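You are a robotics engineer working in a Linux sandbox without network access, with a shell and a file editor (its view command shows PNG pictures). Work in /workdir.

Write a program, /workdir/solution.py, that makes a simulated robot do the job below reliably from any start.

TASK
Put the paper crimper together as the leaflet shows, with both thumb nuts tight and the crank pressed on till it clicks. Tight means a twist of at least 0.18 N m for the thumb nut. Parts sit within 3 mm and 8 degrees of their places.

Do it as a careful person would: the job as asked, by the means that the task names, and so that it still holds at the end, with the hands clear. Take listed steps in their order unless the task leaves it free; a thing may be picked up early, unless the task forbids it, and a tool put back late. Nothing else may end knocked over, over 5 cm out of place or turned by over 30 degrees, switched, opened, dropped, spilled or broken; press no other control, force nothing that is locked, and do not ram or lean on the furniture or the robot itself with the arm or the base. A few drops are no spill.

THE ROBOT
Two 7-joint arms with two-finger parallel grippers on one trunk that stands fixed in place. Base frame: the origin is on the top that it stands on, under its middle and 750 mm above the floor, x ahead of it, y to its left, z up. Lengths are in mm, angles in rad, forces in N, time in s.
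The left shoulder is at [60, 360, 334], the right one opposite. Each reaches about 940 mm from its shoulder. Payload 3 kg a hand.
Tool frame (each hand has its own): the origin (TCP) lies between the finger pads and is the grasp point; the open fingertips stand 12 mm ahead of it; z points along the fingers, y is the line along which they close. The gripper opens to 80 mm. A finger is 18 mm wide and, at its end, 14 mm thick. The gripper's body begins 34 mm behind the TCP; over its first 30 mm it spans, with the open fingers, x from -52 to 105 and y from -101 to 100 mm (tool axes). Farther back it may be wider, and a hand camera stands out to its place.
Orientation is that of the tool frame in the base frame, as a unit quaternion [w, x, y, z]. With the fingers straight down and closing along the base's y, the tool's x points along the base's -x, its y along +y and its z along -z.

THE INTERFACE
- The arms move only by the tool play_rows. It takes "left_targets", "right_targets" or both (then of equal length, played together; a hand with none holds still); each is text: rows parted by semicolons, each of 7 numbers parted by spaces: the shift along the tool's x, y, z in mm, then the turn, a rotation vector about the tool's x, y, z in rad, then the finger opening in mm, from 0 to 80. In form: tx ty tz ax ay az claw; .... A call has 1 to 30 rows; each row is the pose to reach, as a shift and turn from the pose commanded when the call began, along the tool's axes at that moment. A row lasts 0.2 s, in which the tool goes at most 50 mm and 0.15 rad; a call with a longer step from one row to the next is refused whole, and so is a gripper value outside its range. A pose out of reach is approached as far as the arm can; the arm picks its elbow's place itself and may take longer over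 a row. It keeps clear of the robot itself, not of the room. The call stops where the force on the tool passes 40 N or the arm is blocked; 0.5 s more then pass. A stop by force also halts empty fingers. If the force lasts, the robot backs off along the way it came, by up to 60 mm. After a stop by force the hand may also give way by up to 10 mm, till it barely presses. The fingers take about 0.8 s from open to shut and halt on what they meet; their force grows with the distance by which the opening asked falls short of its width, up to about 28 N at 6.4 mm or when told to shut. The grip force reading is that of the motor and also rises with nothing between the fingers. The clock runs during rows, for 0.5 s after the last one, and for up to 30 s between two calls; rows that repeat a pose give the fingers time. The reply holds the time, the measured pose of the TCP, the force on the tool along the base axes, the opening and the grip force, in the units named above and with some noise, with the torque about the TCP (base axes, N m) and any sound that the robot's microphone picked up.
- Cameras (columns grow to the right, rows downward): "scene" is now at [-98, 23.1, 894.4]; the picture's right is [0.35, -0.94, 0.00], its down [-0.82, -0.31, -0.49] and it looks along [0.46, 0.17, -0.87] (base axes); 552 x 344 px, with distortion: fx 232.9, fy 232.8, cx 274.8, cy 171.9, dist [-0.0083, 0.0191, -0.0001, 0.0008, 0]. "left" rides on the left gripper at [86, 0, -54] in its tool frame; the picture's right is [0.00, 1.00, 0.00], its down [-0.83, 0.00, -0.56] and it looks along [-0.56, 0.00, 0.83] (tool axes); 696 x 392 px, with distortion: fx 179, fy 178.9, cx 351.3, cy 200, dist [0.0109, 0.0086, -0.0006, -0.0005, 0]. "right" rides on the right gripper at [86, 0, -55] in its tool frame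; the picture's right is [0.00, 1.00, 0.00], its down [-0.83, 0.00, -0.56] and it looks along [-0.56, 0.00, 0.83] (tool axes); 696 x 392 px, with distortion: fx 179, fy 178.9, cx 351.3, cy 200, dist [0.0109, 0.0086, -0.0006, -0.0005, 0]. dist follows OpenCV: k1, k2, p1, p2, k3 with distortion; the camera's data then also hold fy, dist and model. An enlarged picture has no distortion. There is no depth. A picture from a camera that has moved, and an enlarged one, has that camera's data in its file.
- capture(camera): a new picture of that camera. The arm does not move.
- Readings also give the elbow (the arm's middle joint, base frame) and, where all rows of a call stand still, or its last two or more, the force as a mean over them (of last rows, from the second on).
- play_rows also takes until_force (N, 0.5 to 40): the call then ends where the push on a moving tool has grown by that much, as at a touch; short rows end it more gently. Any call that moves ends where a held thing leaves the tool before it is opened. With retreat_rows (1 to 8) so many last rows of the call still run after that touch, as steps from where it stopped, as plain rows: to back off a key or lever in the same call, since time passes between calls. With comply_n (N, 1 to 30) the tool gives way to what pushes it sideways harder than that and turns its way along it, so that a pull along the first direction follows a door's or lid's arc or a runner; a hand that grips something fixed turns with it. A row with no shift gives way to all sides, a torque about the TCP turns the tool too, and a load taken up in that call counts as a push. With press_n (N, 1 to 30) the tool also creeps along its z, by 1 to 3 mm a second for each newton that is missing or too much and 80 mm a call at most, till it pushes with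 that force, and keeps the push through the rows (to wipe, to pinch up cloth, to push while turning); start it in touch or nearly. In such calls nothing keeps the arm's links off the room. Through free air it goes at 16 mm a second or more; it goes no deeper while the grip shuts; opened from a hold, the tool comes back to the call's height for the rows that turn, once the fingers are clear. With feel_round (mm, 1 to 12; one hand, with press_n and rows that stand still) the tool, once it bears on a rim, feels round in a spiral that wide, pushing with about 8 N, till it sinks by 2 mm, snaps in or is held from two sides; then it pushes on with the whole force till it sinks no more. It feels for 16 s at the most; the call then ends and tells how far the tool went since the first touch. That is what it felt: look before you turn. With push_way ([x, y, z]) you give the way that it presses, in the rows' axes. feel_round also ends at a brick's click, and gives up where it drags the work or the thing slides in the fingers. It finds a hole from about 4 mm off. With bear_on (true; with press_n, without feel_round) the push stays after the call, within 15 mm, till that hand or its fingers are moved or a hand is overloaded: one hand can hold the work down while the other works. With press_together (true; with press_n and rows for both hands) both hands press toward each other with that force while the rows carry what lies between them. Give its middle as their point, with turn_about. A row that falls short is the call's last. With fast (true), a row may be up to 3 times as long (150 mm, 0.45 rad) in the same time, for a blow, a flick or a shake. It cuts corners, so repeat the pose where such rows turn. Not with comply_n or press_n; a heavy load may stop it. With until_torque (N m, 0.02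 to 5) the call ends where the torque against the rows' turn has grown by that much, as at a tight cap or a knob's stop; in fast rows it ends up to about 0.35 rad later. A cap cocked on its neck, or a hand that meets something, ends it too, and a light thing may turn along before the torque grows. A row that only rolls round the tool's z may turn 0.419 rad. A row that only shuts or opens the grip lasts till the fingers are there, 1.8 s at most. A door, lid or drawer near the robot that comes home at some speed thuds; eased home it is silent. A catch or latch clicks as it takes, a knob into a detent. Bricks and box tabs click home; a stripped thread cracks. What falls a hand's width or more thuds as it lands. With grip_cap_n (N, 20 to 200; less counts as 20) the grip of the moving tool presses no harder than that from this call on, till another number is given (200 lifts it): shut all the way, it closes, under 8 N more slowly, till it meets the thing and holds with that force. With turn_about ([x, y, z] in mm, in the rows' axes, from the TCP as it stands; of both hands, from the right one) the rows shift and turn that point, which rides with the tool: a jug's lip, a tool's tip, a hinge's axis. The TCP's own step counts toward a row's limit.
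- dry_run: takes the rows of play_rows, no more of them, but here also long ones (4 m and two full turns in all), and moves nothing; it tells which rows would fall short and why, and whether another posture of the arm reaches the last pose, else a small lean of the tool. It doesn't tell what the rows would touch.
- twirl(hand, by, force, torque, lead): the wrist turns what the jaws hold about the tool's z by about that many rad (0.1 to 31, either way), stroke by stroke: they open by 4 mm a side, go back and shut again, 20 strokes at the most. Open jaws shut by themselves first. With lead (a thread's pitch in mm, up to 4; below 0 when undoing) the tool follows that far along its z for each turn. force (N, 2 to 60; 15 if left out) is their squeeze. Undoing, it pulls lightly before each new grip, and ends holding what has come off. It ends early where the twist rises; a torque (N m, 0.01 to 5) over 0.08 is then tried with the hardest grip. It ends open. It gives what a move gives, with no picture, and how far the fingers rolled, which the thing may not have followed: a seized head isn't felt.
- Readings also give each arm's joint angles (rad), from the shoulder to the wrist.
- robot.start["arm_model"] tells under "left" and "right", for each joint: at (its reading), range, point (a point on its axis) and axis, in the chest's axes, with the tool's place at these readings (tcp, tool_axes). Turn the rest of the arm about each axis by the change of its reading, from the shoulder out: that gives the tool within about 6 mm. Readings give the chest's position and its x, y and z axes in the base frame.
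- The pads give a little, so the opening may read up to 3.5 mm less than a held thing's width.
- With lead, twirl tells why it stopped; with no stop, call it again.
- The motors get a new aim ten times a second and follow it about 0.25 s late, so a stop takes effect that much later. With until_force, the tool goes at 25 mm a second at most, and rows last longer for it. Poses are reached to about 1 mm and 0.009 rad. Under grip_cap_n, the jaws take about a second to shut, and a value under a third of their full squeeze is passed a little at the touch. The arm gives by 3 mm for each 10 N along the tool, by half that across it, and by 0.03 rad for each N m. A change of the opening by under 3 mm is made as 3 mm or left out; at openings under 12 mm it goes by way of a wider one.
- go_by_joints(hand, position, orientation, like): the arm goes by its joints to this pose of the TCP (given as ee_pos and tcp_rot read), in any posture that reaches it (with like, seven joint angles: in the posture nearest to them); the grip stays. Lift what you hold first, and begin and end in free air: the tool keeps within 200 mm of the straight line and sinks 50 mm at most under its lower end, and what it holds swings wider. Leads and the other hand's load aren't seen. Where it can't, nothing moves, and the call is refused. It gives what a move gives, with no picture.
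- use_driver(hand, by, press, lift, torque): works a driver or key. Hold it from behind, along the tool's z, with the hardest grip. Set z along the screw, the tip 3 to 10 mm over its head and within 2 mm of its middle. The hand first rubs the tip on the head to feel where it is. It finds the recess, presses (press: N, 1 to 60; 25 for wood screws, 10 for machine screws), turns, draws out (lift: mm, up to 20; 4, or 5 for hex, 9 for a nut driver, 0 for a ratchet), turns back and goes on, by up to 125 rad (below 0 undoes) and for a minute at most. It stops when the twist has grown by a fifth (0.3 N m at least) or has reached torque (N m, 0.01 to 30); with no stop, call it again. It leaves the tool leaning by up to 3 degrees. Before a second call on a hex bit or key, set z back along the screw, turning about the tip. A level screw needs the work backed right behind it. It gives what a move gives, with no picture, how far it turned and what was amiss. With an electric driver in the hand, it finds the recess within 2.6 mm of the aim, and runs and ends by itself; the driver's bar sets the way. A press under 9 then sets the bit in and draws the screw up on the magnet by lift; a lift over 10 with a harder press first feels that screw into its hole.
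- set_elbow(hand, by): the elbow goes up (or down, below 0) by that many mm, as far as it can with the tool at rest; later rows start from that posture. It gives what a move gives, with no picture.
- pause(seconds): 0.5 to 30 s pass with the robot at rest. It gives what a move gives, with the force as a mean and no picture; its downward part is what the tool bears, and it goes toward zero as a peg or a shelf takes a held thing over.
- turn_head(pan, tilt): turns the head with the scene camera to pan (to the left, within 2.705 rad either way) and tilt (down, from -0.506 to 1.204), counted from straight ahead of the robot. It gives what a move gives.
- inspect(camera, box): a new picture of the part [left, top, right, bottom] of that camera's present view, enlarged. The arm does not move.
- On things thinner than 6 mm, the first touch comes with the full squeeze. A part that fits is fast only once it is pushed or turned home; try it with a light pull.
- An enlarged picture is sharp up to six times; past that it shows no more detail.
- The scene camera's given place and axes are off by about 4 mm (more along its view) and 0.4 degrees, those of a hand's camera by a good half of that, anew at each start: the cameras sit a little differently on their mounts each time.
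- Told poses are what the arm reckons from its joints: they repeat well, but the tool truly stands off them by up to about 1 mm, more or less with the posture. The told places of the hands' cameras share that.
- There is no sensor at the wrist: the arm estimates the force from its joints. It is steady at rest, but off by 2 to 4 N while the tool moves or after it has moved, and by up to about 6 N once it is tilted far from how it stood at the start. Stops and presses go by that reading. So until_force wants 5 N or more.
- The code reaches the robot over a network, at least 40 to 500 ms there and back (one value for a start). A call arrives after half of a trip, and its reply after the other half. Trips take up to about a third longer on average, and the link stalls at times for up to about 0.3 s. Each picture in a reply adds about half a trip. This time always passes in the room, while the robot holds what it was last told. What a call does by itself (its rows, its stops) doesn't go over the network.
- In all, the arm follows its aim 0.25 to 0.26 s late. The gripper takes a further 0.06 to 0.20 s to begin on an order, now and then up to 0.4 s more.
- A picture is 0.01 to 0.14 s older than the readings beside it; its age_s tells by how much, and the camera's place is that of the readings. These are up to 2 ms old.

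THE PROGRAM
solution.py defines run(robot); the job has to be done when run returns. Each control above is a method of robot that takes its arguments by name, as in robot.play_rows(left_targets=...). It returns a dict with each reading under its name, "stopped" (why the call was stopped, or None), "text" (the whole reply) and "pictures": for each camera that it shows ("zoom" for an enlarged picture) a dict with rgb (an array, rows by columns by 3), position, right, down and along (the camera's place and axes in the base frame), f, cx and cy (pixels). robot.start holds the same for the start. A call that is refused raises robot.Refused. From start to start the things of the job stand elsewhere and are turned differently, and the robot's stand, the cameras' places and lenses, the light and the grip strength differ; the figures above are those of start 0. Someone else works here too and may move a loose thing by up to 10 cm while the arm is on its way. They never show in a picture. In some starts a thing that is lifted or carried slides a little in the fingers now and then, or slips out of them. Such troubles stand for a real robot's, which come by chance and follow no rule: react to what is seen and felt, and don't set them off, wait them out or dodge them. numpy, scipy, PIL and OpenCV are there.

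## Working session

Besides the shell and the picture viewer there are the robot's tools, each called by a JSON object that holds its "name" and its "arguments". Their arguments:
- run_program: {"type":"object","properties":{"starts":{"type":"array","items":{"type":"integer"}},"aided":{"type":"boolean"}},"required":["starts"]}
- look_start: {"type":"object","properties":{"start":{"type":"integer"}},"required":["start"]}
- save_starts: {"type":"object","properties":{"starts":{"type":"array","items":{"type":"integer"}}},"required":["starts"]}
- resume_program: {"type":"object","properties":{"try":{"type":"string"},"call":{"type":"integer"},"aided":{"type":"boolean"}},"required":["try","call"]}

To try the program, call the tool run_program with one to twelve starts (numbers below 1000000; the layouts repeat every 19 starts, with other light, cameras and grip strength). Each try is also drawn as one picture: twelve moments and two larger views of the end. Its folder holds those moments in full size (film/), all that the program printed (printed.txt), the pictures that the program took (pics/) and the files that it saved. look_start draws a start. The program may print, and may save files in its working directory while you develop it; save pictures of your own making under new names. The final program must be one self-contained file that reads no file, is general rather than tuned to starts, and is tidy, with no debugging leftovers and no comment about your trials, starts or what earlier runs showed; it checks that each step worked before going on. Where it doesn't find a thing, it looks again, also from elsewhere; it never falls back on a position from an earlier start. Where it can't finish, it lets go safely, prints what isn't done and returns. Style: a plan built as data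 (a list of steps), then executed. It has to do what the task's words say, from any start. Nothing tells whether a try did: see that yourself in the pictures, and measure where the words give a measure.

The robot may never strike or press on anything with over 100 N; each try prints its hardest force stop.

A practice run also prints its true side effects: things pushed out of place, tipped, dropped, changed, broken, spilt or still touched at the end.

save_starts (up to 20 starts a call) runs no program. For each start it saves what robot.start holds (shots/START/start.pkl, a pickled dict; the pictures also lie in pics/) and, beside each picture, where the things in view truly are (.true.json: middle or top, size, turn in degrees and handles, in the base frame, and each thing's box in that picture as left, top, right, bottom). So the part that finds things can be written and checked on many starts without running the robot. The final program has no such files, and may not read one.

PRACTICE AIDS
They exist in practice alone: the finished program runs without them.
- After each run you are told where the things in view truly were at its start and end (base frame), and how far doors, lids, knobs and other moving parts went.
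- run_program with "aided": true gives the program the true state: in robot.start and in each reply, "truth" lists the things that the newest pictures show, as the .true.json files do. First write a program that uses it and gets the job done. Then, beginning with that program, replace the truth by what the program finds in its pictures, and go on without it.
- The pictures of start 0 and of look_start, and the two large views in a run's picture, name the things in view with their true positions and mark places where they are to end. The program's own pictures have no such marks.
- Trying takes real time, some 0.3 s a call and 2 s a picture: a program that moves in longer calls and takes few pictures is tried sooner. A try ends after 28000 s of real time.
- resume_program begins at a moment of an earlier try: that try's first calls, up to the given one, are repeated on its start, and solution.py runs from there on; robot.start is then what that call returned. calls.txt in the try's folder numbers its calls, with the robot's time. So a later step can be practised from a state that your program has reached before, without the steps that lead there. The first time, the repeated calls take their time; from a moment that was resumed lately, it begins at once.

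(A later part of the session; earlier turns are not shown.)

```bash
cd /workdir && wc -l src/* && cat src/70_job.py
```

```text
   65 src/10_geometry.py
  232 src/20_shapes.py
  157 src/30_vision.py
  293 src/40_survey.py
  240 src/50_arm.py
  378 src/60_plan.py
  711 src/70_job.py
 2076 total


# ---------------------------------------------------------------- the job

ATTEMPTS = 4
CHANGE_OF_ARM, DETOUR = 0.25, 4.0
NUT_WIDTH, NUT_OPENING, HUB_WIDTH = 27, 36, 18
TOUCH = 10
THREAD_PITCH, NUT_SEAT, STROKE = 1.25, 62.5, 3.8
TIGHT = 0.3
CRANK_TOP, CRANK_PUSHES = 26.0, (33, 38)
MISHAPS = Setback, ValueError, IndexError    # the last two come of searches that find nothing

Grasp = namedtuple('Grasp', 'cost arm way grip tool place direct')


class Job:
    def __init__(self, robot):
        self.link = Link(robot)
        self.scene = Camera(self.link, 'scene')
        self.arms = {side: Arm(self.link, side) for side in ('left', 'right')}
        self.base, self.loose, self.mounted = None, [], []
        self.shunned, self.detours = [], []     # ways and grips that have not worked
        self.misseen = []                       # things that a close look has not found

    # -------- what is where

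    @property
    def things(self):
        return ([self.base] if self.base else []) + self.loose + self.mounted

    def group(self, thing):
        return self.loose if thing.seat is None else self.mounted

    def missing(self):
        kinds = list(INVENTORY)
        for thing in self.things:
            kinds.remove(thing.kind)
        return kinds

    def mounted_at(self, kind, x):
        there = (t for t in self.mounted if t.kind == kind and abs(t.seat[0, 3] - x) < 20)
        return next(there, None)

    def assembly(self):
        """The base, flat on the table, with all that is on it."""
        return Thing('base', upright(shift(z=-self.base.pose[2, 3]) @ self.base.pose),
                     Assembly(self.mounted))

    def place_base(self, T):
        self.base.pose = T
        for thing in self.mounted:
            thing.pose = T @ thing.seat

    def survey(self):
        """Finds the base and all that is loose: with the scene camera, then with the hands'.

        What the scene camera has shown twice in vain is left to the hands' cameras.
        """
        for arm in self.arms.values():
            self.park(arm)
        self.link.call('turn_head', pan=0.0, tilt=1.15)
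        place = camera_pose(self.link.call('capture', camera='scene')['pictures']['scene'])
        patches = [rectangle(x - 110, x + 110, y - 195, y + 195, 0, 2)[:, :3]
                   for x in (200, 380) for y in (320, 30, -260)]
        former = self.assembly() if self.base else None
        mirages = [a for a, b in combinations(self.misseen, 2) if norm(a.middle - b.middle) < 10]
        leaflets = [thing for thing in self.loose if thing.kind == 'leaflet']
        self.base, self.loose = None, []
        try:
            self.take_stock([self.scene.enlarge(place, p, 15) for p in patches], former, mirages)
            if 'leaflet' in self.missing():
                self.loose += leaflets
            for arm, y in zip(self.arms.values(), (-40, 40)):
                if self.missing():
                    self.travel(arm, way_to_look(self.room(arm), (260, y, 0), (), height=290))
                    self.take_stock([arm.look(patch, 15) for patch in patches], former)
            if self.base is None:
                raise Setback('the base is not to be seen')
        finally:
            if former and self.base is None:
                self.base = Thing('base', former.pose)

    def take_stock(self, views, former, mirages=()):
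        survey = Survey(views)
        if self.base is None:
            found = survey.find('base', [], like=former)
            if found is None:
                return
            self.base = Thing('base', found.pose)
            way = 1 if former else survey.pinker_end(found.pose)
            self.place_base(found.pose @ turn('z', 0 if way > 0 else 180))
        for thing in [*self.things, *mirages]:
            survey.cover(thing)
        for kind in self.missing():
            thing = survey.find(kind, self.things)
            if thing:
                seat = inv(self.base.pose) @ thing.pose
                if kind in PARTS and (np.abs(seat[:2, 3]) < (POST_X + 10, 10)).all():
                    thing.seat, thing.rivals = seat, [*thing.rivals, shift(z=8)]
                self.group(thing).append(thing)
                survey.cover(thing)

    def calibrate(self, side):
        """Measures, on the bare base, how the hand's camera sits and how far the others are off."""
        arm, base = self.arms[side], self.base
        way = way_to_look(self.room(arm), base.pose[:3, 3], (75, 150), height=125)
        if not self.travel(arm, way, 70):
            raise Setback(f'the {side} arm does not get to the base')
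        arm.camera.mount_error, views = np.eye(4), []
        for roll in (0, 75, 75):
            arm.move(arm.aim @ turn('z', roll))
            views.append(arm.look(base.skin, 14))
        pad_view = arm.look(carry(arm.tool, finger_shape(70).edges[:, :3]), 6)
        pads, pad_view.screens = pad_view.screens[0], []
        surveyed = base.pose
        arm.camera.mount_error, T = fit_mount(views, surveyed, pad_view, pads)
        if support(views, BASE_CIRCLES, T) < 0.5 or support([pad_view], *pads) < 0.3:
            raise Setback(f'the {side} camera could not be calibrated')
        arm.camera.offset[2] -= T[2, 3]
        arm.aim = shift(z=-T[2, 3]) @ arm.aim
        base.pose = upright(shift(z=-T[2, 3]) @ T)
        correction = (base.pose - surveyed)[:3, 3] * [1, 1, 0]
        self.scene.offset += correction
        for thing in self.loose:
            thing.pose = pose(correction) @ thing.pose

    def glances(self, arm, points, margin):
        """Two views of the points from well apart; the hand ends where it began."""
        here = arm.aim
        changes = [turn('z', 70), turn('z', -70), turn('z', 45), turn('z', -45),
                   shift(y=55, z=-15), shift(y=-55, z=-15), shift(z=-50)]
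        paths = [[here @ twist(untwist(change) / 2), here @ change] for change in changes]
        way = self.room(arm).best(paths, arm.read('width'), np.array([0, 0, 0.6, 0.6, 1, 1, 3]),
                                  seeds=[arm.posture])
        views = []
        if way is not NO_WAY:
            arm.move(way.goal)
            views.append(arm.look(points, margin))
            arm.move(here)
        return views + [arm.look(points, margin)]

    def measure_base(self, arm):
        """Looks at the base from where the hand is, and gives those views."""
        views = self.glances(arm, np.vstack([t.skin for t in [self.base, *self.mounted]]), 6)
        whole = self.assembly()
        if not locate(views, whole, self.loose):
            raise Setback('the base is not where it was')
        self.place_base(whole.pose)
        return views

    def tip_offset(self, views, x, top):
        """How far the tip of the post or shaft at x stands from where the base's pose puts it."""
        expected = self.base.pose @ shift(x, 0, top)
        T = fit(views, TIP, expected, [1, 1, 0.5, 0.01, 0.01, 0.01], reach=1.5)
        return (T - expected)[:2, 3] * (support(views, TIP, T) > 0.5)

    def hover_near(self, thing, arms=None):
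        """Brings the handiest of the arms over a thing, with its fingers out of the view."""
        for _ in range(ATTEMPTS):
            arm, way = self.easiest(lambda arm: way_to_look(self.room(arm), thing.middle, ()), arms)
            if self.travel(arm, way, 70):
                return arm
        raise Setback(f'no hand gets near the {thing.kind}')

    def examine(self, arm, thing):
        """Measures a thing, and the loose ones that lie next to it, from close by."""
        self.hover_near(thing, [arm])
        near = [t for t in thing.neighbours(self.loose, gap=25) if t.kind not in SLABS]
        views = self.glances(arm, np.vstack([t.skin for t in [thing, *near]]), 20)
        if not locate(views, thing, self.things):
            self.misseen.append(thing)
            raise Setback(f'the {thing.kind} is not where it was seen')
        for other in near:
            locate(views, other, self.things)

    def still_there(self, arm, thing):
        """Whether one more look shows a thing where it was measured."""
        view, around = arm.look(thing.skin, 12), thing.neighbours(self.things)
        T = fit([view], *thing, [4, 4, 0.1, 0.1, 0.1, 1], around)
        ray = thing.middle - view.pose[:3, 3]
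        across = norm(np.cross((T - thing.pose)[:3, 3], ray)) / norm(ray)
        return across < 2.2 and support([view], thing.shape, T, around) > 0.35

    def measure_hold(self, arm):
        """Looks how the load sits in the fingers.

        It may have slid down, now or when lifted; the crank may also swivel about its knob.
        """
        thing, axes = arm.load, arm.tool[:3, :3]
        view = arm.look(thing.skin, 10)
        view.screens.pop()
        ups = UP, thing.pose[:3, :3] @ arm.taken_from[2, :3]
        places = [pose(-slide * up) @ thing.pose for slide, up in product(range(0, 16, 3), ups)]
        if thing.kind == 'crank':
            places += [thing.pose @ shift(KNOB_X) @ turn('z', swivel) @ shift(-KNOB_X)
                       for swivel in range(-30, 31, 6)]
        starts = [pose(side * axes @ (2, 0, 1.5)) @ T for T, side in product(places, (0, 1, -1))]
        fits = [fit([view], thing.shape, T, [3, 0.5, 3, 1, 10, 5], reach=reach, axes=axes)
                for T, reach in product(starts, (2, 5))]
        T = max(fits, key=lambda T: support([view], thing.shape, T)
                - 0.003 * norm(untwist(inv(thing.pose) @ T) * [1, 1, 1, 0, 0, 60]))
        if support([view], thing.shape, T) < LIKELY:
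            raise Setback(f'the {thing.kind} does not sit in the fingers as it should')
        thing.pose, arm.hold = T, inv(arm.tool) @ T

    # -------- getting about

    def other(self, arm):
        return next(other for other in self.arms.values() if other is not arm)

    def room(self, arm, but=None):
        return Room(arm, self.other(arm), [t for t in self.things if t is not but], self.shunned)

    def rise(self, arm, height=CARRY_HEIGHT):
        """Lifts the fingers and their load straight up, to that height at least."""
        points = carry(arm.aim, hand_shape(round(arm.opening)).skin)
        lowest = min(points[:, 2].min(), arm.load.skin[:, 2].min() if arm.load else np.inf)
        if lowest < height - 2:
            arm.move(shift(z=height - lowest) @ arm.aim, step=25)

    def park(self, arm):
        if arm.parked:
            return
        if self.base is None:
            self.rise(arm, 330)
            aside = arm.go(folded(-0.9))
        else:
            aside = any(self.follow(arm, folded(-0.9)) for _ in range(ATTEMPTS))
        if not (aside and arm.go(PARKED)):
            raise Setback(f'the {arm.side} arm cannot be parked')

    def follow(self, arm, posture, goal=None):
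        """Takes a clear route to a posture, and tells whether the arm got there.

        An arm that gets stuck beside the other one is drawn back toward the middle of the table.
        """
        vias = self.room(arm).route(arm.posture, posture, arm.read('width'))
        if vias is not None and all(map(arm.go, vias)) and arm.go(posture, goal):
            return True
        self.rise(arm)
        inward = (320 - arm.aim[0, 3], -arm.aim[1, 3], 0)
        arm.move(pose(np.clip(inward, -80, 80)) @ arm.aim, step=5, until_force=TOUCH)
        return False

    def travel(self, arm, way, opening=None):
        """Takes the arm to where a way is entered; a way that it cannot get to is shunned."""
        if way is NO_WAY:
            raise Setback(f'the {arm.side} arm finds no way')
        self.park(self.other(arm))
        if arm.parked:
            arm.go(folded(-0.6))
        if opening is not None and abs(opening - arm.opening) > 2:
            arm.set_fingers(opening)
        self.shunned.append((arm.side, way.goal))
        arrived = self.follow(arm, way.posture, way.goal)
        if arrived:
            self.shunned.pop()
        else:
            self.follow(arm, folded(0))
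        return arrived

    def reachable(self, arm, way, goal):
        """Asks the robot itself; a way that it turns down is shunned from then on."""
        if arm.can_move(goal):
            return True
        self.shunned.append((arm.side, way.goal))
        return False

    def easiest(self, find_way, arms=None):
        """The arm whose way is the easier one, and that way; the arm at work is preferred."""
        ways = [(arm, find_way(arm)) for arm in arms or self.arms.values()]
        return min(ways, key=lambda entry: entry[1].cost + CHANGE_OF_ARM * entry[0].parked)

    # -------- handling the parts

    def seats(self, kind, x):
        part, idler = PARTS[kind], self.mounted_at('idler roller', -PIN_X)
        phase = part.phase - (heading(idler.seat) if kind == 'drive roller' and idler else 0)
        seat = self.base.pose @ shift(x, 0, part.seat) @ turn('z', phase)
        return [seat @ spin for spin in part.spins]

    def choose_grasp(self, thing, x):
        """The grasp that suits both the picking and the seating at x best, or None.

        A grasp with which the thing cannot be seated will do for moving it to a better spot.
        """
        rooms = {arm: self.room(arm, but=thing) for arm in self.arms.values()}
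        options = [(held_by.cost + CHANGE_OF_ARM * arm.parked, held_by, arm)
                   for held_by, arm in product(PARTS[thing.kind].grips, rooms)]
        choice = None
        for cost, held_by, arm in sorted(options, key=lambda option: option[0]):
            least = choice.cost if choice else np.inf
            if cost + 0.3 > least:
                break
            way, tool, place = way_to_pick(rooms[arm], thing, held_by)
            if cost + way.cost < least:
                seating, _ = way_to_seat(rooms[arm], thing.kind, inv(held_by.tool), held_by.width,
                                         self.seats(thing.kind, x))
                hand = carry(held_by.tool, hand_shape(round(held_by.width)).skin)
                can_be_stood_up = hand[:, 2].min() > FLOOR_GAP
                detour = DETOUR * (1 if can_be_stood_up or thing.kind == 'crank' else 1.5)
                tried = sum(held_by is other for other in self.detours)
                cost += way.cost + min(seating.cost, detour) + tried
                if cost < least:
                    choice = Grasp(cost, arm, way, held_by, tool, place, seating.cost < detour)
        return choice

    def pick(self, thing, x):
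        """Takes up a loose thing that is to go on the base at x, and gives the grasp."""
        seen_by = None
        for _ in range(2 * ATTEMPTS):
            grasp = self.choose_grasp(thing, x)
            arm = grasp.arm if grasp else self.arms['right' if thing.middle[1] > 0 else 'left']
            if arm is not seen_by:
                self.examine(arm, thing)
< truncated lines 326-407 >
...ee = [(path, places[-1]) for path, places in shoves(self.room(arm), thing)
                if all(room.fits(thing.shape, T) for T in places)
                and carry(places[-1], thing.shape.middle)[0] > nearest]
        if not free:
            raise Setback(f'no grasp reaches the {thing.kind}')
        paths, places = zip(*free)
        self.group(thing).remove(thing)
        way = self.most_promising(room, paths, 0, thing.kind, places, x)
        self.group(thing).append(thing)
        if self.travel(arm, way, 0):
            end, _, start, *_ = paths[way.index]
            if arm.move(start, step=4.5, until_force=TOUCH):
                arm.move(end, step=4, until_force=TOUCH)
                thing.pose = places[way.index]
                arm.move(pose(0.1 * (start - end)[:3, 3]) @ arm.aim)
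            self.rise(arm)

    def set_aside(self, arm, x=None):
        """Puts the load on a free spot, if it can on one from which it will go on the base at x.

        The bridge needs much room, so it may also go back to where it lay.
        """
        self.rise(arm)
        thing, room = arm.load, self.room(arm)
        across = np.r_[0, 0, 0, inv(arm.hold)[:3, 1]]
        tilted = [twist(np.radians(tilt) * across) for tilt in PARTS[thing.kind].tilts]
        rests = resting_places(room, thing, tilted + [arm.taken_from])
        if thing.kind == 'bridge' and x is None and arm.taken_from[2, 3] < CRADLE_TOP + 10:
            rests.append(arm.taken_from)
        if not rests:
            raise Setback(f'there is no room to put the {thing.kind} down')
        opening = arm.read('width') + FINGER_PLAY
        releases = [room.over_floor(rest @ inv(arm.hold), opening, 6) for rest in rests]
        paths = [[T, T @ shift(z=-25), shift(z=CARRY_HEIGHT) @ T] for T in releases]
        way = self.most_promising(room, paths, opening, thing.kind, rests, x)
        if not self.travel(arm, way):
            raise Setback(f'the {thing.kind} cannot be put down')
        rest = paths[way.index][0]
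        arm.move(shift(z=25) @ rest, step=15)
        arm.move(shift(z=-1) @ rest, step=2, until_force=TOUCH)
        self.let_go(arm)

    def lower(self, arm, release):
        """Threads the load onto its pin or post; tells whether it went on far enough to let go."""
        part = PARTS[arm.load.kind]

        def down_to(height, **options):
            arm.move(shift(z=height - release[2, 3]) @ release @ inv(arm.hold), **options)
            return arm.load.pose[2, 3] < height + 1.2

        down_to(CARRY_HEIGHT - 5)
        down_to(part.contact + 3, step=20)
        for _ in range(2):
            entry = max(part.contact - 7, release[2, 3])
            free = arm.load.pose[2, 3] < entry + 1.2 or down_to(entry, step=1.2, until_force=TOUCH)
            if free and down_to(release[2, 3], step=2.5, until_force=TOUCH):
                return True
            blocked = arm.load.pose[2, 3]
            if blocked < part.guided:
                return True
            down, spiral = -UP @ arm.tool[:3, :3], 1 if blocked < part.contact - 4 else 2.5
            arm.play([[0] * 7] * 2, press_n=9, push_way=down.tolist(), feel_round=spiral)
            if arm.load.pose[2, 3] < max(part.guided, min(blocked - 2.5, release[2, 3] + 3.5)):
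                return True
            release = shift(*(arm.load.pose - release)[:2, 3]) @ release
        return False

    def seat(self, arm, x):
        """Puts the load on the base at x; tells whether this grip got it there."""
        kind, width = arm.load.kind, arm.read('width') + 1
        for _ in range(ATTEMPTS):
            way, release = way_to_seat(self.room(arm), kind, arm.hold, width, self.seats(kind, x))
            if way is NO_WAY:
                break
            if not self.travel(arm, way):
                continue
            views = self.measure_base(arm)
            self.measure_hold(arm)
            seat = min(self.seats(kind, x), key=lambda seat: norm((seat - release)[:3, :3]))
            braced = self.mounted_at('bridge', 0)
            off = self.tip_offset(views, x, PARTS[kind].contact) if braced else (0, 0)
            way, release = way_to_seat(self.room(arm), kind, arm.hold, width, [shift(*off) @ seat])
            if way is not NO_WAY and self.reachable(arm, way, release @ inv(arm.hold)):
                if self.lower(arm, release) or not self.comes_off(arm):
                    self.let_go(arm, seat)
                    return True
                self.rise(arm)
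        return False

    def seen_on_base(self, arm, thing):
        """Measures a mounted thing. One that was seen in place is given up at the second miss."""
        seen_before, thing.placed = thing.placed, False
        if locate(self.measure_base(arm), thing, self.things):
            thing.seat = inv(self.base.pose) @ thing.pose
            return True
        if not seen_before:
            self.mounted.remove(thing)
        return False

    def search_seat(self, kind, x):
        """Looks whether a part that shows nowhere else has dropped onto the pin or post at x."""
        part, thing = PARTS[kind], Thing(kind, self.seats(kind, x)[0])
        thing.seat = inv(self.base.pose) @ thing.pose
        thing.rivals = [shift(z=up) @ spin for up in span(-8, part.contact - part.seat, 6)
                        for spin in (part.spins if kind == 'crank' else part.spins[:1])]
        self.mounted.append(thing)
        if self.seen_on_base(self.hover_near(thing), thing) and not thing.centred_on(x):
            self.mounted.remove(thing)

    def in_place(self, arm, thing, x, below=None):
        """Whether a look shows the thing on its pin or post at x, and its foot below a height."""
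        if not self.seen_on_base(arm, thing):
            raise Setback(f'the {thing.kind} is not seen on the base')
        seat = thing.seat
        if thing.centred_on(x) and seat[2, 3] < PARTS[thing.kind].home:
            thing.seat, thing.placed = shift(x, 0, seat[2, 3]) @ turn('z', heading(seat)), True
        return thing.placed and (below is None or seat[2, 3] < below)

    def mount(self, kind, x):
        """Sees to it that a part of a kind sits on the base at x."""
        if kind in self.missing() and not self.mounted_at(kind, x):
            self.search_seat(kind, x)
        spares = [t for t in self.things if t.kind == kind and not t.placed]
        upright_first = min(spares, key=lambda t: lean(t.pose) > 20, default=None)
        thing = self.mounted_at(kind, x) or upright_first
        if thing is None:
            raise Setback(f'no {kind} is to be seen')
        if thing in self.mounted and not thing.placed:
            self.in_place(self.hover_near(thing), thing, x)
        if thing.placed:
            return
        for _ in range(ATTEMPTS):
            grasp = self.pick(thing, x)
            if not (grasp.direct and self.seat(grasp.arm, x)):
                self.detours.append(grasp.grip)
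                self.set_aside(grasp.arm, x)
            elif self.in_place(grasp.arm, thing, x):
                return
        raise Setback(f'the {kind} does not go on')

    # -------- working on the mounted parts

    def hover_over(self, thing, x, height, opening, azimuths, rolls=()):
        """Brings a hand over a mounted thing, ready to come down to that height on it and to roll.

        Gives the arm and the tool's pose at that height, by a new look.
        """
        def find_way(arm):
            grasps = [thing.pose @ downward((0, 0, height), azimuth) for azimuth in azimuths]
            paths = [[T @ turn('z', roll) for roll in (*rolls[::-1], 0)] + [shift(z=45) @ T]
                     for T in grasps]
            return self.room(arm, but=thing).best(paths, opening)

        for _ in range(ATTEMPTS):
            arm, way = self.easiest(find_way)
            if not self.travel(arm, way, opening):
                continue
            if not self.in_place(arm, thing, x):
                raise Setback(f'the {thing.kind} is no longer in its place')
            grasp = pose(thing.pose[:3, 3] + height * UP, way.goal[:3, :3])
            if self.reachable(arm, way, grasp):
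                return arm, grasp
        raise Setback(f'the {thing.kind} is out of reach')

    def regrip(self, arm, grasp, back):
        """Opens, rolls back by an angle to the grasp, and shuts again."""
        if back:
            arm.set_fingers(NUT_OPENING)
            arm.roll(-back)
        if norm(untwist(inv(arm.aim) @ grasp) * np.repeat([1, 60], 3)) > 0.8:
            arm.move(grasp)
        if arm.set_fingers(0) < NUT_WIDTH - 4:
            raise Setback('the fingers did not close on the thumb nut')

    def tighten(self, x):
        """Screws a nut down in strokes, then turns on in small steps till it is tight."""
        self.mount('thumb nut', x)
        nut, height = self.mounted_at('thumb nut', x), 17
        arm, grasp = self.hover_over(nut, x, height, NUT_OPENING,
                                     range(0, 360, 15), np.degrees(span(0, STROKE, 0.55))[1:])
        self.close_in(arm, grasp, 22)
        idle = arm.twist_felt
        to_go, rolled, tight, stops = nut.seat[2, 3] - NUT_SEAT, 0.0, False, 0
        for stroke in range(24):
            self.regrip(arm, grasp, rolled)
            advance = np.clip(to_go, 0, THREAD_PITCH * STROKE / (2 * np.pi))
            if stroke == 0 and to_go > 4:
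                arm.roll(STROKE, advance, press_n=6)
            elif stops >= (2 if to_go > 2 else 1):
                tight, stops = self.turn_tight(arm, idle), 0
            else:
                free = arm.roll(STROKE, advance, until_torque=0.25) and to_go > -1
                stops = 0 if free else stops + 1
            if tight:
                break
            rolled = np.radians((heading(grasp) - heading(arm.tool) + 20) % 360 - 20)
            advance = THREAD_PITCH * rolled / (2 * np.pi)
            grasp, to_go = shift(z=-np.clip(to_go, 0, advance)) @ grasp, to_go - advance
        self.let_go(arm)
        nut.rivals = [shift(z=up) for up in (4, 8)]
        nut.seat[2, 3] = NUT_SEAT
        if not self.in_place(arm, nut, x, NUT_SEAT + 1.5) or not tight:
            raise Setback('the thumb nut is not down and tight')

    def turn_tight(self, arm, idle):
        """Turns on in small steps; tells whether the nut is tight.

        It is when it holds a high twist for three steps, or till its knurl wedges the jaws apart.
        """
        twists, narrowest = [0.0, 0.0], arm.read('width')
        for _ in range(12):
            arm.roll(0.12)
            twists.append(arm.twist_felt - idle)
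            narrowest = min(narrowest, arm.read('width'))
            wedged = arm.read('width') > narrowest + 0.6
            if min(twists[-3:]) > TIGHT or wedged and max(twists[-2:]) > TIGHT:
                return True
        return False

    def press_crank(self):
        """Pushes on the hub with the shut fingers till the crank clicks."""
        self.mount('crank', PIN_X)
        crank, seat = self.mounted_at('crank', PIN_X), PARTS['crank'].seat
        arm, touch = self.hover_over(crank, PIN_X, CRANK_TOP + PAD_TIP, 0, (0, 180))
        for push in CRANK_PUSHES:
            if not self.clicked():
                arm.move(shift(z=4) @ touch, step=15)
                arm.move(shift(z=seat - crank.seat[2, 3] - 14) @ touch, step=0.8, until_force=push)
        arm.move(shift(z=45) @ touch, step=15)
        crank.rivals = [shift(z=seat - crank.seat[2, 3])]
        if not self.in_place(arm, crank, PIN_X, seat + 1.5) or not self.clicked():
            raise Setback('the crank has not clicked home')

    def clicked(self):
        return any(word in sound for sound in self.link.sounds for word in ('snap', 'click'))

    def aim_crank(self):
        """Turns the crank to where the leaflet shows it."""
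        self.mount('crank', PIN_X)
        if not self.clicked():
            self.press_crank()
        crank, opening = self.mounted_at('crank', PIN_X), HUB_WIDTH + FINGER_PLAY
        for _ in range(ATTEMPTS):
            roll = wrap(heading(crank.seat) - PARTS['crank'].phase)
            if abs(roll) < 3:
                return
            roll = np.clip(roll, -100, 100)
            arm, grasp = self.hover_over(crank, PIN_X, 24, opening, (0, 180), span(0, roll, 30)[1:])
            self.close_in(arm, grasp, 22)
            arm.set_fingers(0)
            arm.move(arm.aim @ turn('z', roll), until_torque=0.6)
            crank.seat = crank.seat @ turn('z', -roll)
            self.place_base(self.base.pose)
            self.let_go(arm)
            if not self.in_place(arm, crank, PIN_X, PARTS['crank'].seat + 1.5):
                raise Setback('the crank is no longer home')
        raise Setback('the crank does not turn')

    def clear_hands(self):
        for arm in self.arms.values():
            if arm.load:
                self.set_aside(arm)
            self.let_go(arm)
            self.park(arm)

    def persist(self, name, action, arguments):
        """Carries out a step; after a setback it clears the hands, looks again and tries anew.

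        When setbacks go on, a part that seemed to lie askew on the base is sought everywhere.
        """
        for attempt in range(2 * ATTEMPTS):
            try:
                if attempt:
                    self.clear_hands()
                    self.mounted = [t for t in self.mounted if t.placed or attempt < ATTEMPTS]
                    self.survey()
                action(self, *arguments)
                return True
            except MISHAPS as setback:
                print(f'{name}: {setback}')
        return False


PLAN = [
    ('find the parts', Job.survey),
    ('calibrate the left camera', Job.calibrate, 'left'),
    ('calibrate the right camera', Job.calibrate, 'right'),
    ('idler roller on the white pin', Job.mount, 'idler roller', -PIN_X),
    ('drive roller on the pink pin', Job.mount, 'drive roller', PIN_X),
    ('first sleeve on its post', Job.mount, 'sleeve', -POST_X),
    ('second sleeve on its post', Job.mount, 'sleeve', POST_X),
    ('bridge over the posts and shafts', Job.mount, 'bridge', 0.0),
    ('first thumb nut on its post', Job.mount, 'thumb nut', -POST_X),
    ('first thumb nut tight', Job.tighten, -POST_X),
    ('second thumb nut on its post', Job.mount, 'thumb nut', POST_X),
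    ('second thumb nut tight', Job.tighten, POST_X),
    ('crank on the drive shaft', Job.mount, 'crank', PIN_X),
    ('crank pressed till it clicks', Job.press_crank),
    ('crank turned as in the leaflet', Job.aim_crank),
    ('hands clear', Job.clear_hands),
]


def run(robot):
    job = Job(robot)
    for number, (name, action, *arguments) in enumerate(PLAN):
        if not job.persist(name, action, arguments):
            try:
                job.clear_hands()
            except MISHAPS as setback:
                print(f'hands clear: {setback}')
            print('Not done:', '; '.join(step[0] for step in PLAN[number:]))
            return
    print('The paper crimper is put together.')
```

```bash
cd /workdir && cat src/40_survey*
```

```text
# ---------------------------------------------------------------- finding things on the table

class Thing:
    """`rivals` are other ways in which it may lie, as changes to its pose.

    A part on the base has its pose there in `seat`, and is `placed` once seen to be right.
    """

    def __init__(self, kind, place, shape=None):
        self.kind, self.shape, self.pose = kind, shape or SHAPES[kind], place
        self.rivals, self.seat, self.placed = [], None, False

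    def __iter__(self):
        return iter((self.shape, self.pose))

    @property
    def middle(self):
        return carry(self.pose, self.shape.middle)

    @property
    def skin(self):
        return carry(self.pose, self.shape.skin)

    def centred_on(self, x):
        return norm(self.seat[:2, 3] - (x, 0)) < 2 and lean(self.seat) < 6

    def neighbours(self, things, gap=50):
        return [other for other in things if other is not self and other.kind != 'leaflet'
                and norm(other.middle - self.middle) < other.shape.radius + self.shape.radius + gap]


def attitudes(tilt, azimuths=(0,), spins=(0,)):
    return [turn('z', a) @ turn('y', tilt) @ turn('z', s) for a in azimuths for s in spins]


def roller_looks(tint, coloured_from, tilt_on_shaft):
    standing = attitudes(0, np.arange(3) * TOOTH / 3) + attitudes(12, range(0, 360, 60), (0, 13))
    fallen = (attitudes(90, range(0, 360, 20), [TOOTH / 2])
              + attitudes(tilt_on_shaft, range(0, 360, 30), [TOOTH / 2]))
    return [(tint, hulls([(0, 0, 22, coloured_from, 36)]), standing),
            (tint, hulls([(0, 0, 21, 0, 36)]), fallen)]


BOARD_LOOKS = [('wood', hulls(boxes=[(-90, 90, -100, 100, 0, 6)]), attitudes(0, range(0, 360, 4)))]

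# Colours as log(red / green) and log(blue / green), counted from the table top's.
TINTS = {'table': (0, 0), 'wood': (0.22, -0.18), 'teal': (-0.37, 0.2), 'white': (-0.05, 0.13),
         'pink': (0.42, 0.22), 'brass': (0.19, -0.7)}

# For each kind, in the order of the search: its colour, the coloured pieces, the ways it may rest.
LOOKS = {
    'base': [('teal', SHAPES['base'].hulls[-1:], attitudes(0, range(0, 180, 6)))],
    'leaflet': [('print', hulls(boxes=[(-210, 210, 0, 50, 0, 0)]),
                 [turn('z', a) @ turn('x', 63) for a in range(-120, -59, 3)])],
    'fittings board': BOARD_LOOKS,
    'roller board': BOARD_LOOKS,
    'bridge': [('teal', SHAPES['bridge'].hulls, attitudes(0, range(0, 180, 6)))],
    'drive roller': roller_looks('pink', 0, 127),
    'idler roller': roller_looks('white', 33, 149),
    'crank': [('pink', SHAPES['crank'].hulls[::4],
               attitudes(90, range(0, 360, 10), (-90, 90)) + attitudes(0, range(0, 360, 20)))],
    'thumb nut': [('brass', SHAPES['thumb nut'].hulls,
                   attitudes(0) + attitudes(35, range(0, 360, 45)) + attitudes(180)
                   + attitudes(90, range(0, 360, 45)))],
    'sleeve': [('white', hulls([(0, 0, 9, 38, 39)]), attitudes(0)),
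               ('white', hulls([(0, 0, 7.5, 0, 39)]), attitudes(90, range(0, 180, 12)))],
}
INVENTORY = [*LOOKS, 'thumb nut', 'sleeve']

# Flat things that others may lie on: half their length and width, and their height.
SLABS = {'base': (82.5, 42.5, PLATE_TOP),
         'roller board': (90, 100, 6), 'fittings board': (90, 100, 6)}
BODY_MIDDLES = {'thumb nut': 9.55 * UP, 'idler roller': 18 * UP, 'drive roller': 18 * UP}
CRADLE_TOP = 18                     # the bridge lies on blocks of its board
LIKELY, SURE = 0.45, 0.56           # shares of an outline that have to lie on edges
CHANCE = 0.33                       # the share that does so in a wrong pose
WORK_AREA = (60, 540, -440, 500)    # x from, to; y from, to
MAST_SHADOW = 110                   # nearer to the trunk, the robot hides the table
BEHIND_LEAFLET = list(product((-900, 900), (35, 400), [0]))


def floor_height(things, points, grow=0.0):
    """The height of the table top, or of a slab on it, under the points."""
    height = np.zeros(np.shape(points)[:-1])
    for thing in things:
        if thing.kind in SLABS:
            *halves, top = SLABS[thing.kind]
            over = np.abs(carry(inv(thing.pose), points)[..., :2]) < np.add(halves, grow)
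            height = np.maximum(height, top * over.all(-1))
    return height


class Survey:
    """Pictures from one place, laid flat on the table at 1 mm a pixel and sorted by colour."""

    def __init__(self, views):
        self.views, self.eye = views, views[0].pose[:3, 3]
        x0, x1, y0, y1 = WORK_AREA
        self.corner = np.array([x0, y0])
        ground = np.dstack(np.meshgrid(np.arange(x0, x1), np.arange(y0, y1), [0.0]))
        rgb, central = np.zeros(ground.shape, np.float32), np.full(ground.shape[:2], 0.495)
        for view in views:
            pixels = view.project(ground)
            outward = np.abs(pixels / view.size - 0.5).max(-1)
            better = outward < central
            rgb[better], central[better] = sample(view.rgb, pixels)[better], outward[better]
        shown = (central < 0.495) & (norm(ground, axis=2) > MAST_SHADOW)
        level = np.log(cv2.GaussianBlur(rgb, (0, 0), 0.8) + 8)
        tint = level[..., ::2] - level[..., 1:2]
        tint -= np.median(tint[shown][::7], 0)
        nearest = np.argmin([((tint - np.float32(t)) ** 2).sum(-1) for t in TINTS.values()], 0)
        self.fields = {name: np.float32(shown * (2 * (nearest == k) - 1))
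                       for k, name in enumerate(TINTS)}
        self.fields['print'] = np.max([self.fields[name] for name in ('white', 'teal', 'pink')], 0)

    def flatten(self, points):
        drop = self.eye[2] / np.maximum(self.eye[2] - points[..., 2:], 1)
        return (self.eye + (points - self.eye) * drop)[..., :2] - self.corner

    def share(self, tint, points):
        return sample(self.fields[tint], self.flatten(points)[None]).mean()

    def cover(self, thing):
        """Takes a known thing out of the search; what may lie on it stays in."""
        own = {LOOKS[thing.kind][0][0]}
        others = {*self.fields} - (set() if thing.seat is None else {'brass'})
        pieces = [carry(thing.pose, piece) for piece in thing.shape.hulls]
        if thing.kind == 'leaflet':
            pieces.append(carry(upright(thing.pose), BEHIND_LEAFLET))
        for piece in pieces:
            outline = cv2.convexHull(np.int32(self.flatten(piece).round()))
            for tint in own if thing.kind in SLABS else own | others:
                cv2.fillConvexPoly(self.fields[tint], outline, 0)
                cv2.polylines(self.fields[tint], [outline], True, 0, 3)

    def seeds(self, tint, size):
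        """Places on the table behind the densest patches of a colour."""
        shrunk = cv2.resize(np.maximum(self.fields[tint], 0), None, fx=0.25, fy=0.25,
                            interpolation=cv2.INTER_AREA)
        near, wide = (cv2.GaussianBlur(shrunk, (0, 0), size / k) for k in (14, 6))
        density = near - wide
        peaks = np.argwhere((density > 0.08) & (density == cv2.dilate(density, np.ones((5, 5)))))
        peaks = sorted(peaks, key=lambda peak: -density[tuple(peak)])
        return [np.r_[4 * peak[::-1] + 1.5 + self.corner, 0] for peak in peaks[:10]]

    def match(self, tint, pieces, T, size):
        """Slides a silhouette over its colour; gives the best match (1 at most) and that pose."""
        outlines = [self.flatten(carry(T, piece)) for piece in pieces]
        grain, roam = max(1, round(size / 55)), 12 + np.ptp(pieces[0], axis=0).max() / 2
        low = np.vstack(outlines).min(0) - 5 * grain
        extent = np.int32((np.vstack(outlines).max(0) - low) / grain + 6)
        inside = np.zeros(extent[::-1], np.uint8)
        for outline in outlines:
            corners = np.int32((outline - low) / grain * 16)
            cv2.fillConvexPoly(inside, cv2.convexHull(corners), 1, shift=4)
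        rim = cv2.dilate(inside, np.ones((7, 7))) - inside
        steps = int(roam / grain)
        window = cv2.warpAffine(self.fields[tint], np.c_[np.eye(2) * grain, low - steps * grain],
                                tuple(extent + 2 * steps), flags=cv2.WARP_INVERSE_MAP)
        stencil = np.float32(inside / inside.sum() - rim / rim.sum()) / 2
        _, score, _, at = cv2.minMaxLoc(cv2.matchTemplate(window, stencil, cv2.TM_CCORR))
        nearer = 1 - carry(T, pieces[0]).mean(0)[2] / self.eye[2]
        return score, shift(*(np.array(at) - steps) * grain * nearer) @ T

    def rest_height(self, kind, things, point):
        """How high a thing rests that is seen in line with a point just over the table."""
        if kind not in PARTS:
            return 0.0
        for thing in things:
            if thing.kind == 'bridge' and thing.seat is not None:
                eye, behind = carry(inv(thing.pose), [self.eye, point])
                if thing.shape.hides(eye, behind[None], 0)[0]:
                    return thing.skin[:, 2].max()
        floor = floor_height(things, point, grow=2)
        return CRADLE_TOP if kind == 'bridge' and floor else floor

    def guesses(self, kind, things):
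        """Lists of matches and poses, one list for each patch of the thing's colour."""
        shape = SHAPES[kind]
        for tint, pieces, rests in LOOKS[kind]:
            points = np.vstack(pieces)
            size = np.sqrt(np.prod(np.sort(np.ptp(points, axis=0))[1:]))
            for seed in self.seeds(tint, size):
                ray, matches = (self.eye - seed) / self.eye[2], []
                for R in rests:
                    middle = carry(R, points.mean(0))
                    height = middle[2] - carry(R, shape.skin)[:, 2].min()
                    height += self.rest_height(kind, things, seed + (height + 6) * ray)
                    T = pose(seed + height * ray - middle) @ R
                    matches.append(self.match(tint, pieces, T, size))
                yield sorted(matches, key=lambda match: -match[0])

    def find(self, kind, things, like=None):
        """The likeliest thing of a kind that is not among the known ones, or None.

        One that is `like` a thing seen before has that one's shape and points roughly its way.
        """
        best, found = 0, None
        for matches in sorted(self.guesses(kind, things), key=lambda m: -m[0][0])[:3]:
            for score, T in matches[:10]:
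                if score < max(0.3, matches[0][0] - 0.12):
                    break
                if like and T[:, 0] @ like.pose[:, 0] < 0:
                    T = T @ turn('z', 180)
                thing = Thing(kind, T, like.shape if like else None)
                around = thing.neighbours(things)
                if kind in SLABS or kind == 'leaflet':
                    views, slack, reach = self.views, [4, 4, 0.1, 0.1, 0.1, 4], 6
                else:
                    views = [min(self.views, key=lambda view: np.abs(
                        view.project(thing.middle) / view.size - 0.5).max())]
                    slack, reach = [4, 4, 0.5, 5, 5, 6], 4
                thing.pose = fit(views, thing.shape, T, slack, around, reach)
                edges = support(views, *thing, around)
                if score + edges > (0.9 if like else 1) and score + 2 * edges > best:
                    thing.rivals = [inv(thing.pose) @ rival for _, rival in matches[:18]]
                    best, found = score + 2 * edges, thing
        return found

    def pinker_end(self, base):
        """+1 where the base's x axis points to the pink pin, else -1."""
        shares = [self.share('pink', carry(base, ring(x, 0, PLATE_TOP, 12)[:, :3]))
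                  for x in (-PIN_X, PIN_X)]
        return 1 if shares[1] > shares[0] else -1


def upright(T):
    return pose(T[:3, 3]) @ turn('z', heading(T))


def jolts(T, pivot, degrees, dice, count=30):
    """The pose, shifted by some mm and turned about a point of the thing at random."""
    spread = np.repeat([3.5, np.radians(degrees)], 3)
    return [T @ pose(pivot) @ twist(dice.normal(0, spread)) @ pose(-pivot) for _ in range(count)]


def swivels(T, pivot):
    """The pose, turned every way about the upright through a point of the thing."""
    point = carry(T, pivot)
    return [pose(point) @ turn('z', angle) @ pose(-point) @ T for angle in range(0, 360, 10)]


def true_way_up(views, shape, T, pivot, around):
    """The body of a nut or roller fits either way up; its boss or shaft tells which it is."""
    over = T @ pose(2 * pivot) @ turn('x', 180)
    over = fit(views, shape, over, [2, 2, 2, 6, 6, 10], around, 2)
    as_is, turned = ((hits(views, shape, P, around) - CHANCE).sum() for P in (T, over))
    return over if turned > as_is + 5 else T


def locate(views, thing, things):
    """Measures a thing's pose in close views from two sides; tells whether it is there.

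    A part that fits none of the expected poses well is sought in any attitude.
    """
    shape, around, flat = thing.shape, thing.neighbours(things), thing.kind in SLABS
    slack = [6, 6, 0.1, 0.03, 0.03, 10] if flat else [6, 6, 2, 6, 6, 10]
    pivot = BODY_MIDDLES.get(thing.kind, shape.middle)

    def merit(T):
        points = carry(T, shape.skin)
        sunk = (floor_height(around, points, grow=-2) - points[:, 2]).max()
        return support(views, shape, T, around) - 0.1 * max(sunk - 3.5, 0)

    def best(starts, slack):
        return max((fit(views, shape, T, slack, around, 5) for T in starts), key=merit)

    starts = [thing.pose] + [thing.pose @ rival for rival in thing.rivals if not flat]
    T = best(starts, slack)
    if merit(T) < SURE:
        T = best([T] + [near for start in starts[:4] for near in scatter(start, 9)], slack)
    if merit(T) < SURE and lean(thing.pose) > 20:
        T = best([T] + swivels(thing.pose, pivot), slack)
        T = best([near @ turn('z', roll) for near in [T, *scatter(T, 3)] for roll in (0, -9, 9)],
                 slack)
    dice, lead, enough = np.random.default_rng(0), T, SURE if thing.seat is None else LIKELY
    for degrees in (8, 30, 60, 8, 90, 30, 8):
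        if merit(T) < enough and not flat:
            starts = jolts(lead, pivot, degrees, dice) + jolts(thing.pose, pivot, degrees, dice)
            lead = best([lead] + starts, [6, 6, 6, 20, 20, 20])
            T = lead if merit(lead) >= SURE else T
    if thing.kind in BODY_MIDDLES:
        T = true_way_up(views, shape, T, pivot, around)
    if merit(T) < LIKELY:
        return False
    if lean(T) < 2:
        T = fit(views, shape, upright(T), [2, 2, slack[2], 0.01, 0.01, 5], around, 1)
    elif thing.kind in ('sleeve', 'thumb nut'):
        T = T @ turn('z', np.degrees(np.arctan2(T[2, 1], T[2, 0])))
    thing.pose, thing.rivals = T, []
    return True
```

```bash
cd /workdir && sed -n 300,412p src/70_job.py
```

```text
                hand = carry(held_by.tool, hand_shape(round(held_by.width)).skin)
                can_be_stood_up = hand[:, 2].min() > FLOOR_GAP
                detour = DETOUR * (1 if can_be_stood_up or thing.kind == 'crank' else 1.5)
                tried = sum(held_by is other for other in self.detours)
                cost += way.cost + min(seating.cost, detour) + tried
                if cost < least:
                    choice = Grasp(cost, arm, way, held_by, tool, place, seating.cost < detour)
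        return choice

    def pick(self, thing, x):
        """Takes up a loose thing that is to go on the base at x, and gives the grasp."""
        seen_by = None
        for _ in range(2 * ATTEMPTS):
            grasp = self.choose_grasp(thing, x)
            arm = grasp.arm if grasp else self.arms['right' if thing.middle[1] > 0 else 'left']
            if arm is not seen_by:
                self.examine(arm, thing)
                seen_by = arm
                continue
            if grasp is None:
                self.nudge(arm, thing, x)
                seen_by = None
                continue
            if not self.travel(arm, grasp.way, grasp.grip.width + FINGER_PLAY):
                continue
            if not self.still_there(arm, thing):
                seen_by = None
            elif self.reachable(arm, grasp.way, grasp.tool):
                self.take(thing, grasp)
                return grasp
        raise Setback(f'the {thing.kind} could not be approached')

    def close_in(self, arm, tool, free):
        """Advances along the fingers to a pose; the last mm, from `free` on, by touch."""
        arm.move(tool @ shift(z=-free))
        arm.move(tool, step=4.5, until_force=TOUCH)
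        if norm((arm.tool - tool)[:3, 3]) > 2.5:
            raise Setback('the fingers met something on their way')

    def take(self, thing, grasp):
        arm, uncant = grasp.arm, turn('x', -grasp.grip.cant)
        self.detours.append(grasp.grip)
        self.close_in(arm, grasp.tool, 55)
        if not -4 < arm.set_fingers(0) - grasp.grip.width < 2.5 + abs(grasp.grip.cant):
            raise Setback(f'the fingers did not close on the {thing.kind}')
        self.detours.pop()
        self.group(thing).remove(thing)
        arm.load, arm.taken_from, seat, thing.seat = thing, grasp.place, thing.seat, None
        self.link.sounds.clear()
        arm.hold = inv(arm.tool @ uncant) @ grasp.place
        arm.hold[1, 3] = inv(grasp.grip.tool)[1, 3]
        if seat is None:
            arm.move(shift(z=20) @ arm.aim, step=8)
        elif not self.comes_off(arm):
            self.let_go(arm, self.base.pose @ seat)
            raise Setback(f'the {thing.kind} is caught on the base')
        self.rise(arm)

    def comes_off(self, arm):
        """Draws the load off the base with a light pull; one that is caught stays where it is."""
        here = arm.aim
        if arm.move(shift(z=20) @ here, step=2, until_force=TOUCH):
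            return True
        arm.move(here)
        return False

    def let_go(self, arm, seat=None):
        """Opens the fingers a little and draws them back; the load may drop onto a seat."""
        thing, arm.load = arm.load, None
        if thing and seat is not None:
            thing.rivals, thing.pose = [inv(seat) @ thing.pose], seat
            thing.seat, thing.placed = inv(self.base.pose) @ seat, False
        if thing:
            self.group(thing).append(thing)
        if arm.opening == 0 and arm.read('width') > 4:
            arm.set_fingers(arm.read('width') + FINGER_PLAY + 2)
        if arm.tool[2, 3] < CARRY_HEIGHT + 20:
            arm.move(arm.aim @ shift(z=-25), step=12)
            self.rise(arm)

    def most_promising(self, room, paths, opening, kind, places, x):
        """The way among the paths that leaves a part best placed for going on the base at x."""
        crowding = room.crowding(np.array([carry(T, SHAPES[kind].middle) for T in places]))
        costs, judged = np.array([lean(T) for T in places]) / 30 + crowding.clip(0) / 15, set()
        for _ in range(25):
            way = room.best(paths, opening, costs)
            if way is NO_WAY or x is None or way.index in judged:
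                break
            judged.add(way.index)
            then = self.choose_grasp(Thing(kind, places[way.index]), x)
            costs[way.index] += then.cost if then else 30
            if then and then.direct and then.cost < DETOUR:
                break
        return way

    def nudge(self, arm, thing, x):
        """Pushes a thing that no grasp reaches to a freer place."""
        room, nearest = self.room(arm, but=thing), min(thing.middle[0], MAST_SHADOW) - 1
        free = [(path, places[-1]) for path, places in shoves(self.room(arm), thing)
                if all(room.fits(thing.shape, T) for T in places)
                and carry(places[-1], thing.shape.middle)[0] > nearest]
        if not free:
            raise Setback(f'no grasp reaches the {thing.kind}')
        paths, places = zip(*free)
        self.group(thing).remove(thing)
        way = self.most_promising(room, paths, 0, thing.kind, places, x)
        self.group(thing).append(thing)
        if self.travel(arm, way, 0):
            end, _, start, *_ = paths[way.index]
            if arm.move(start, step=4.5, until_force=TOUCH):
                arm.move(end, step=4, until_force=TOUCH)
                thing.pose = places[way.index]
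                arm.move(pose(0.1 * (start - end)[:3, 3]) @ arm.aim)
```

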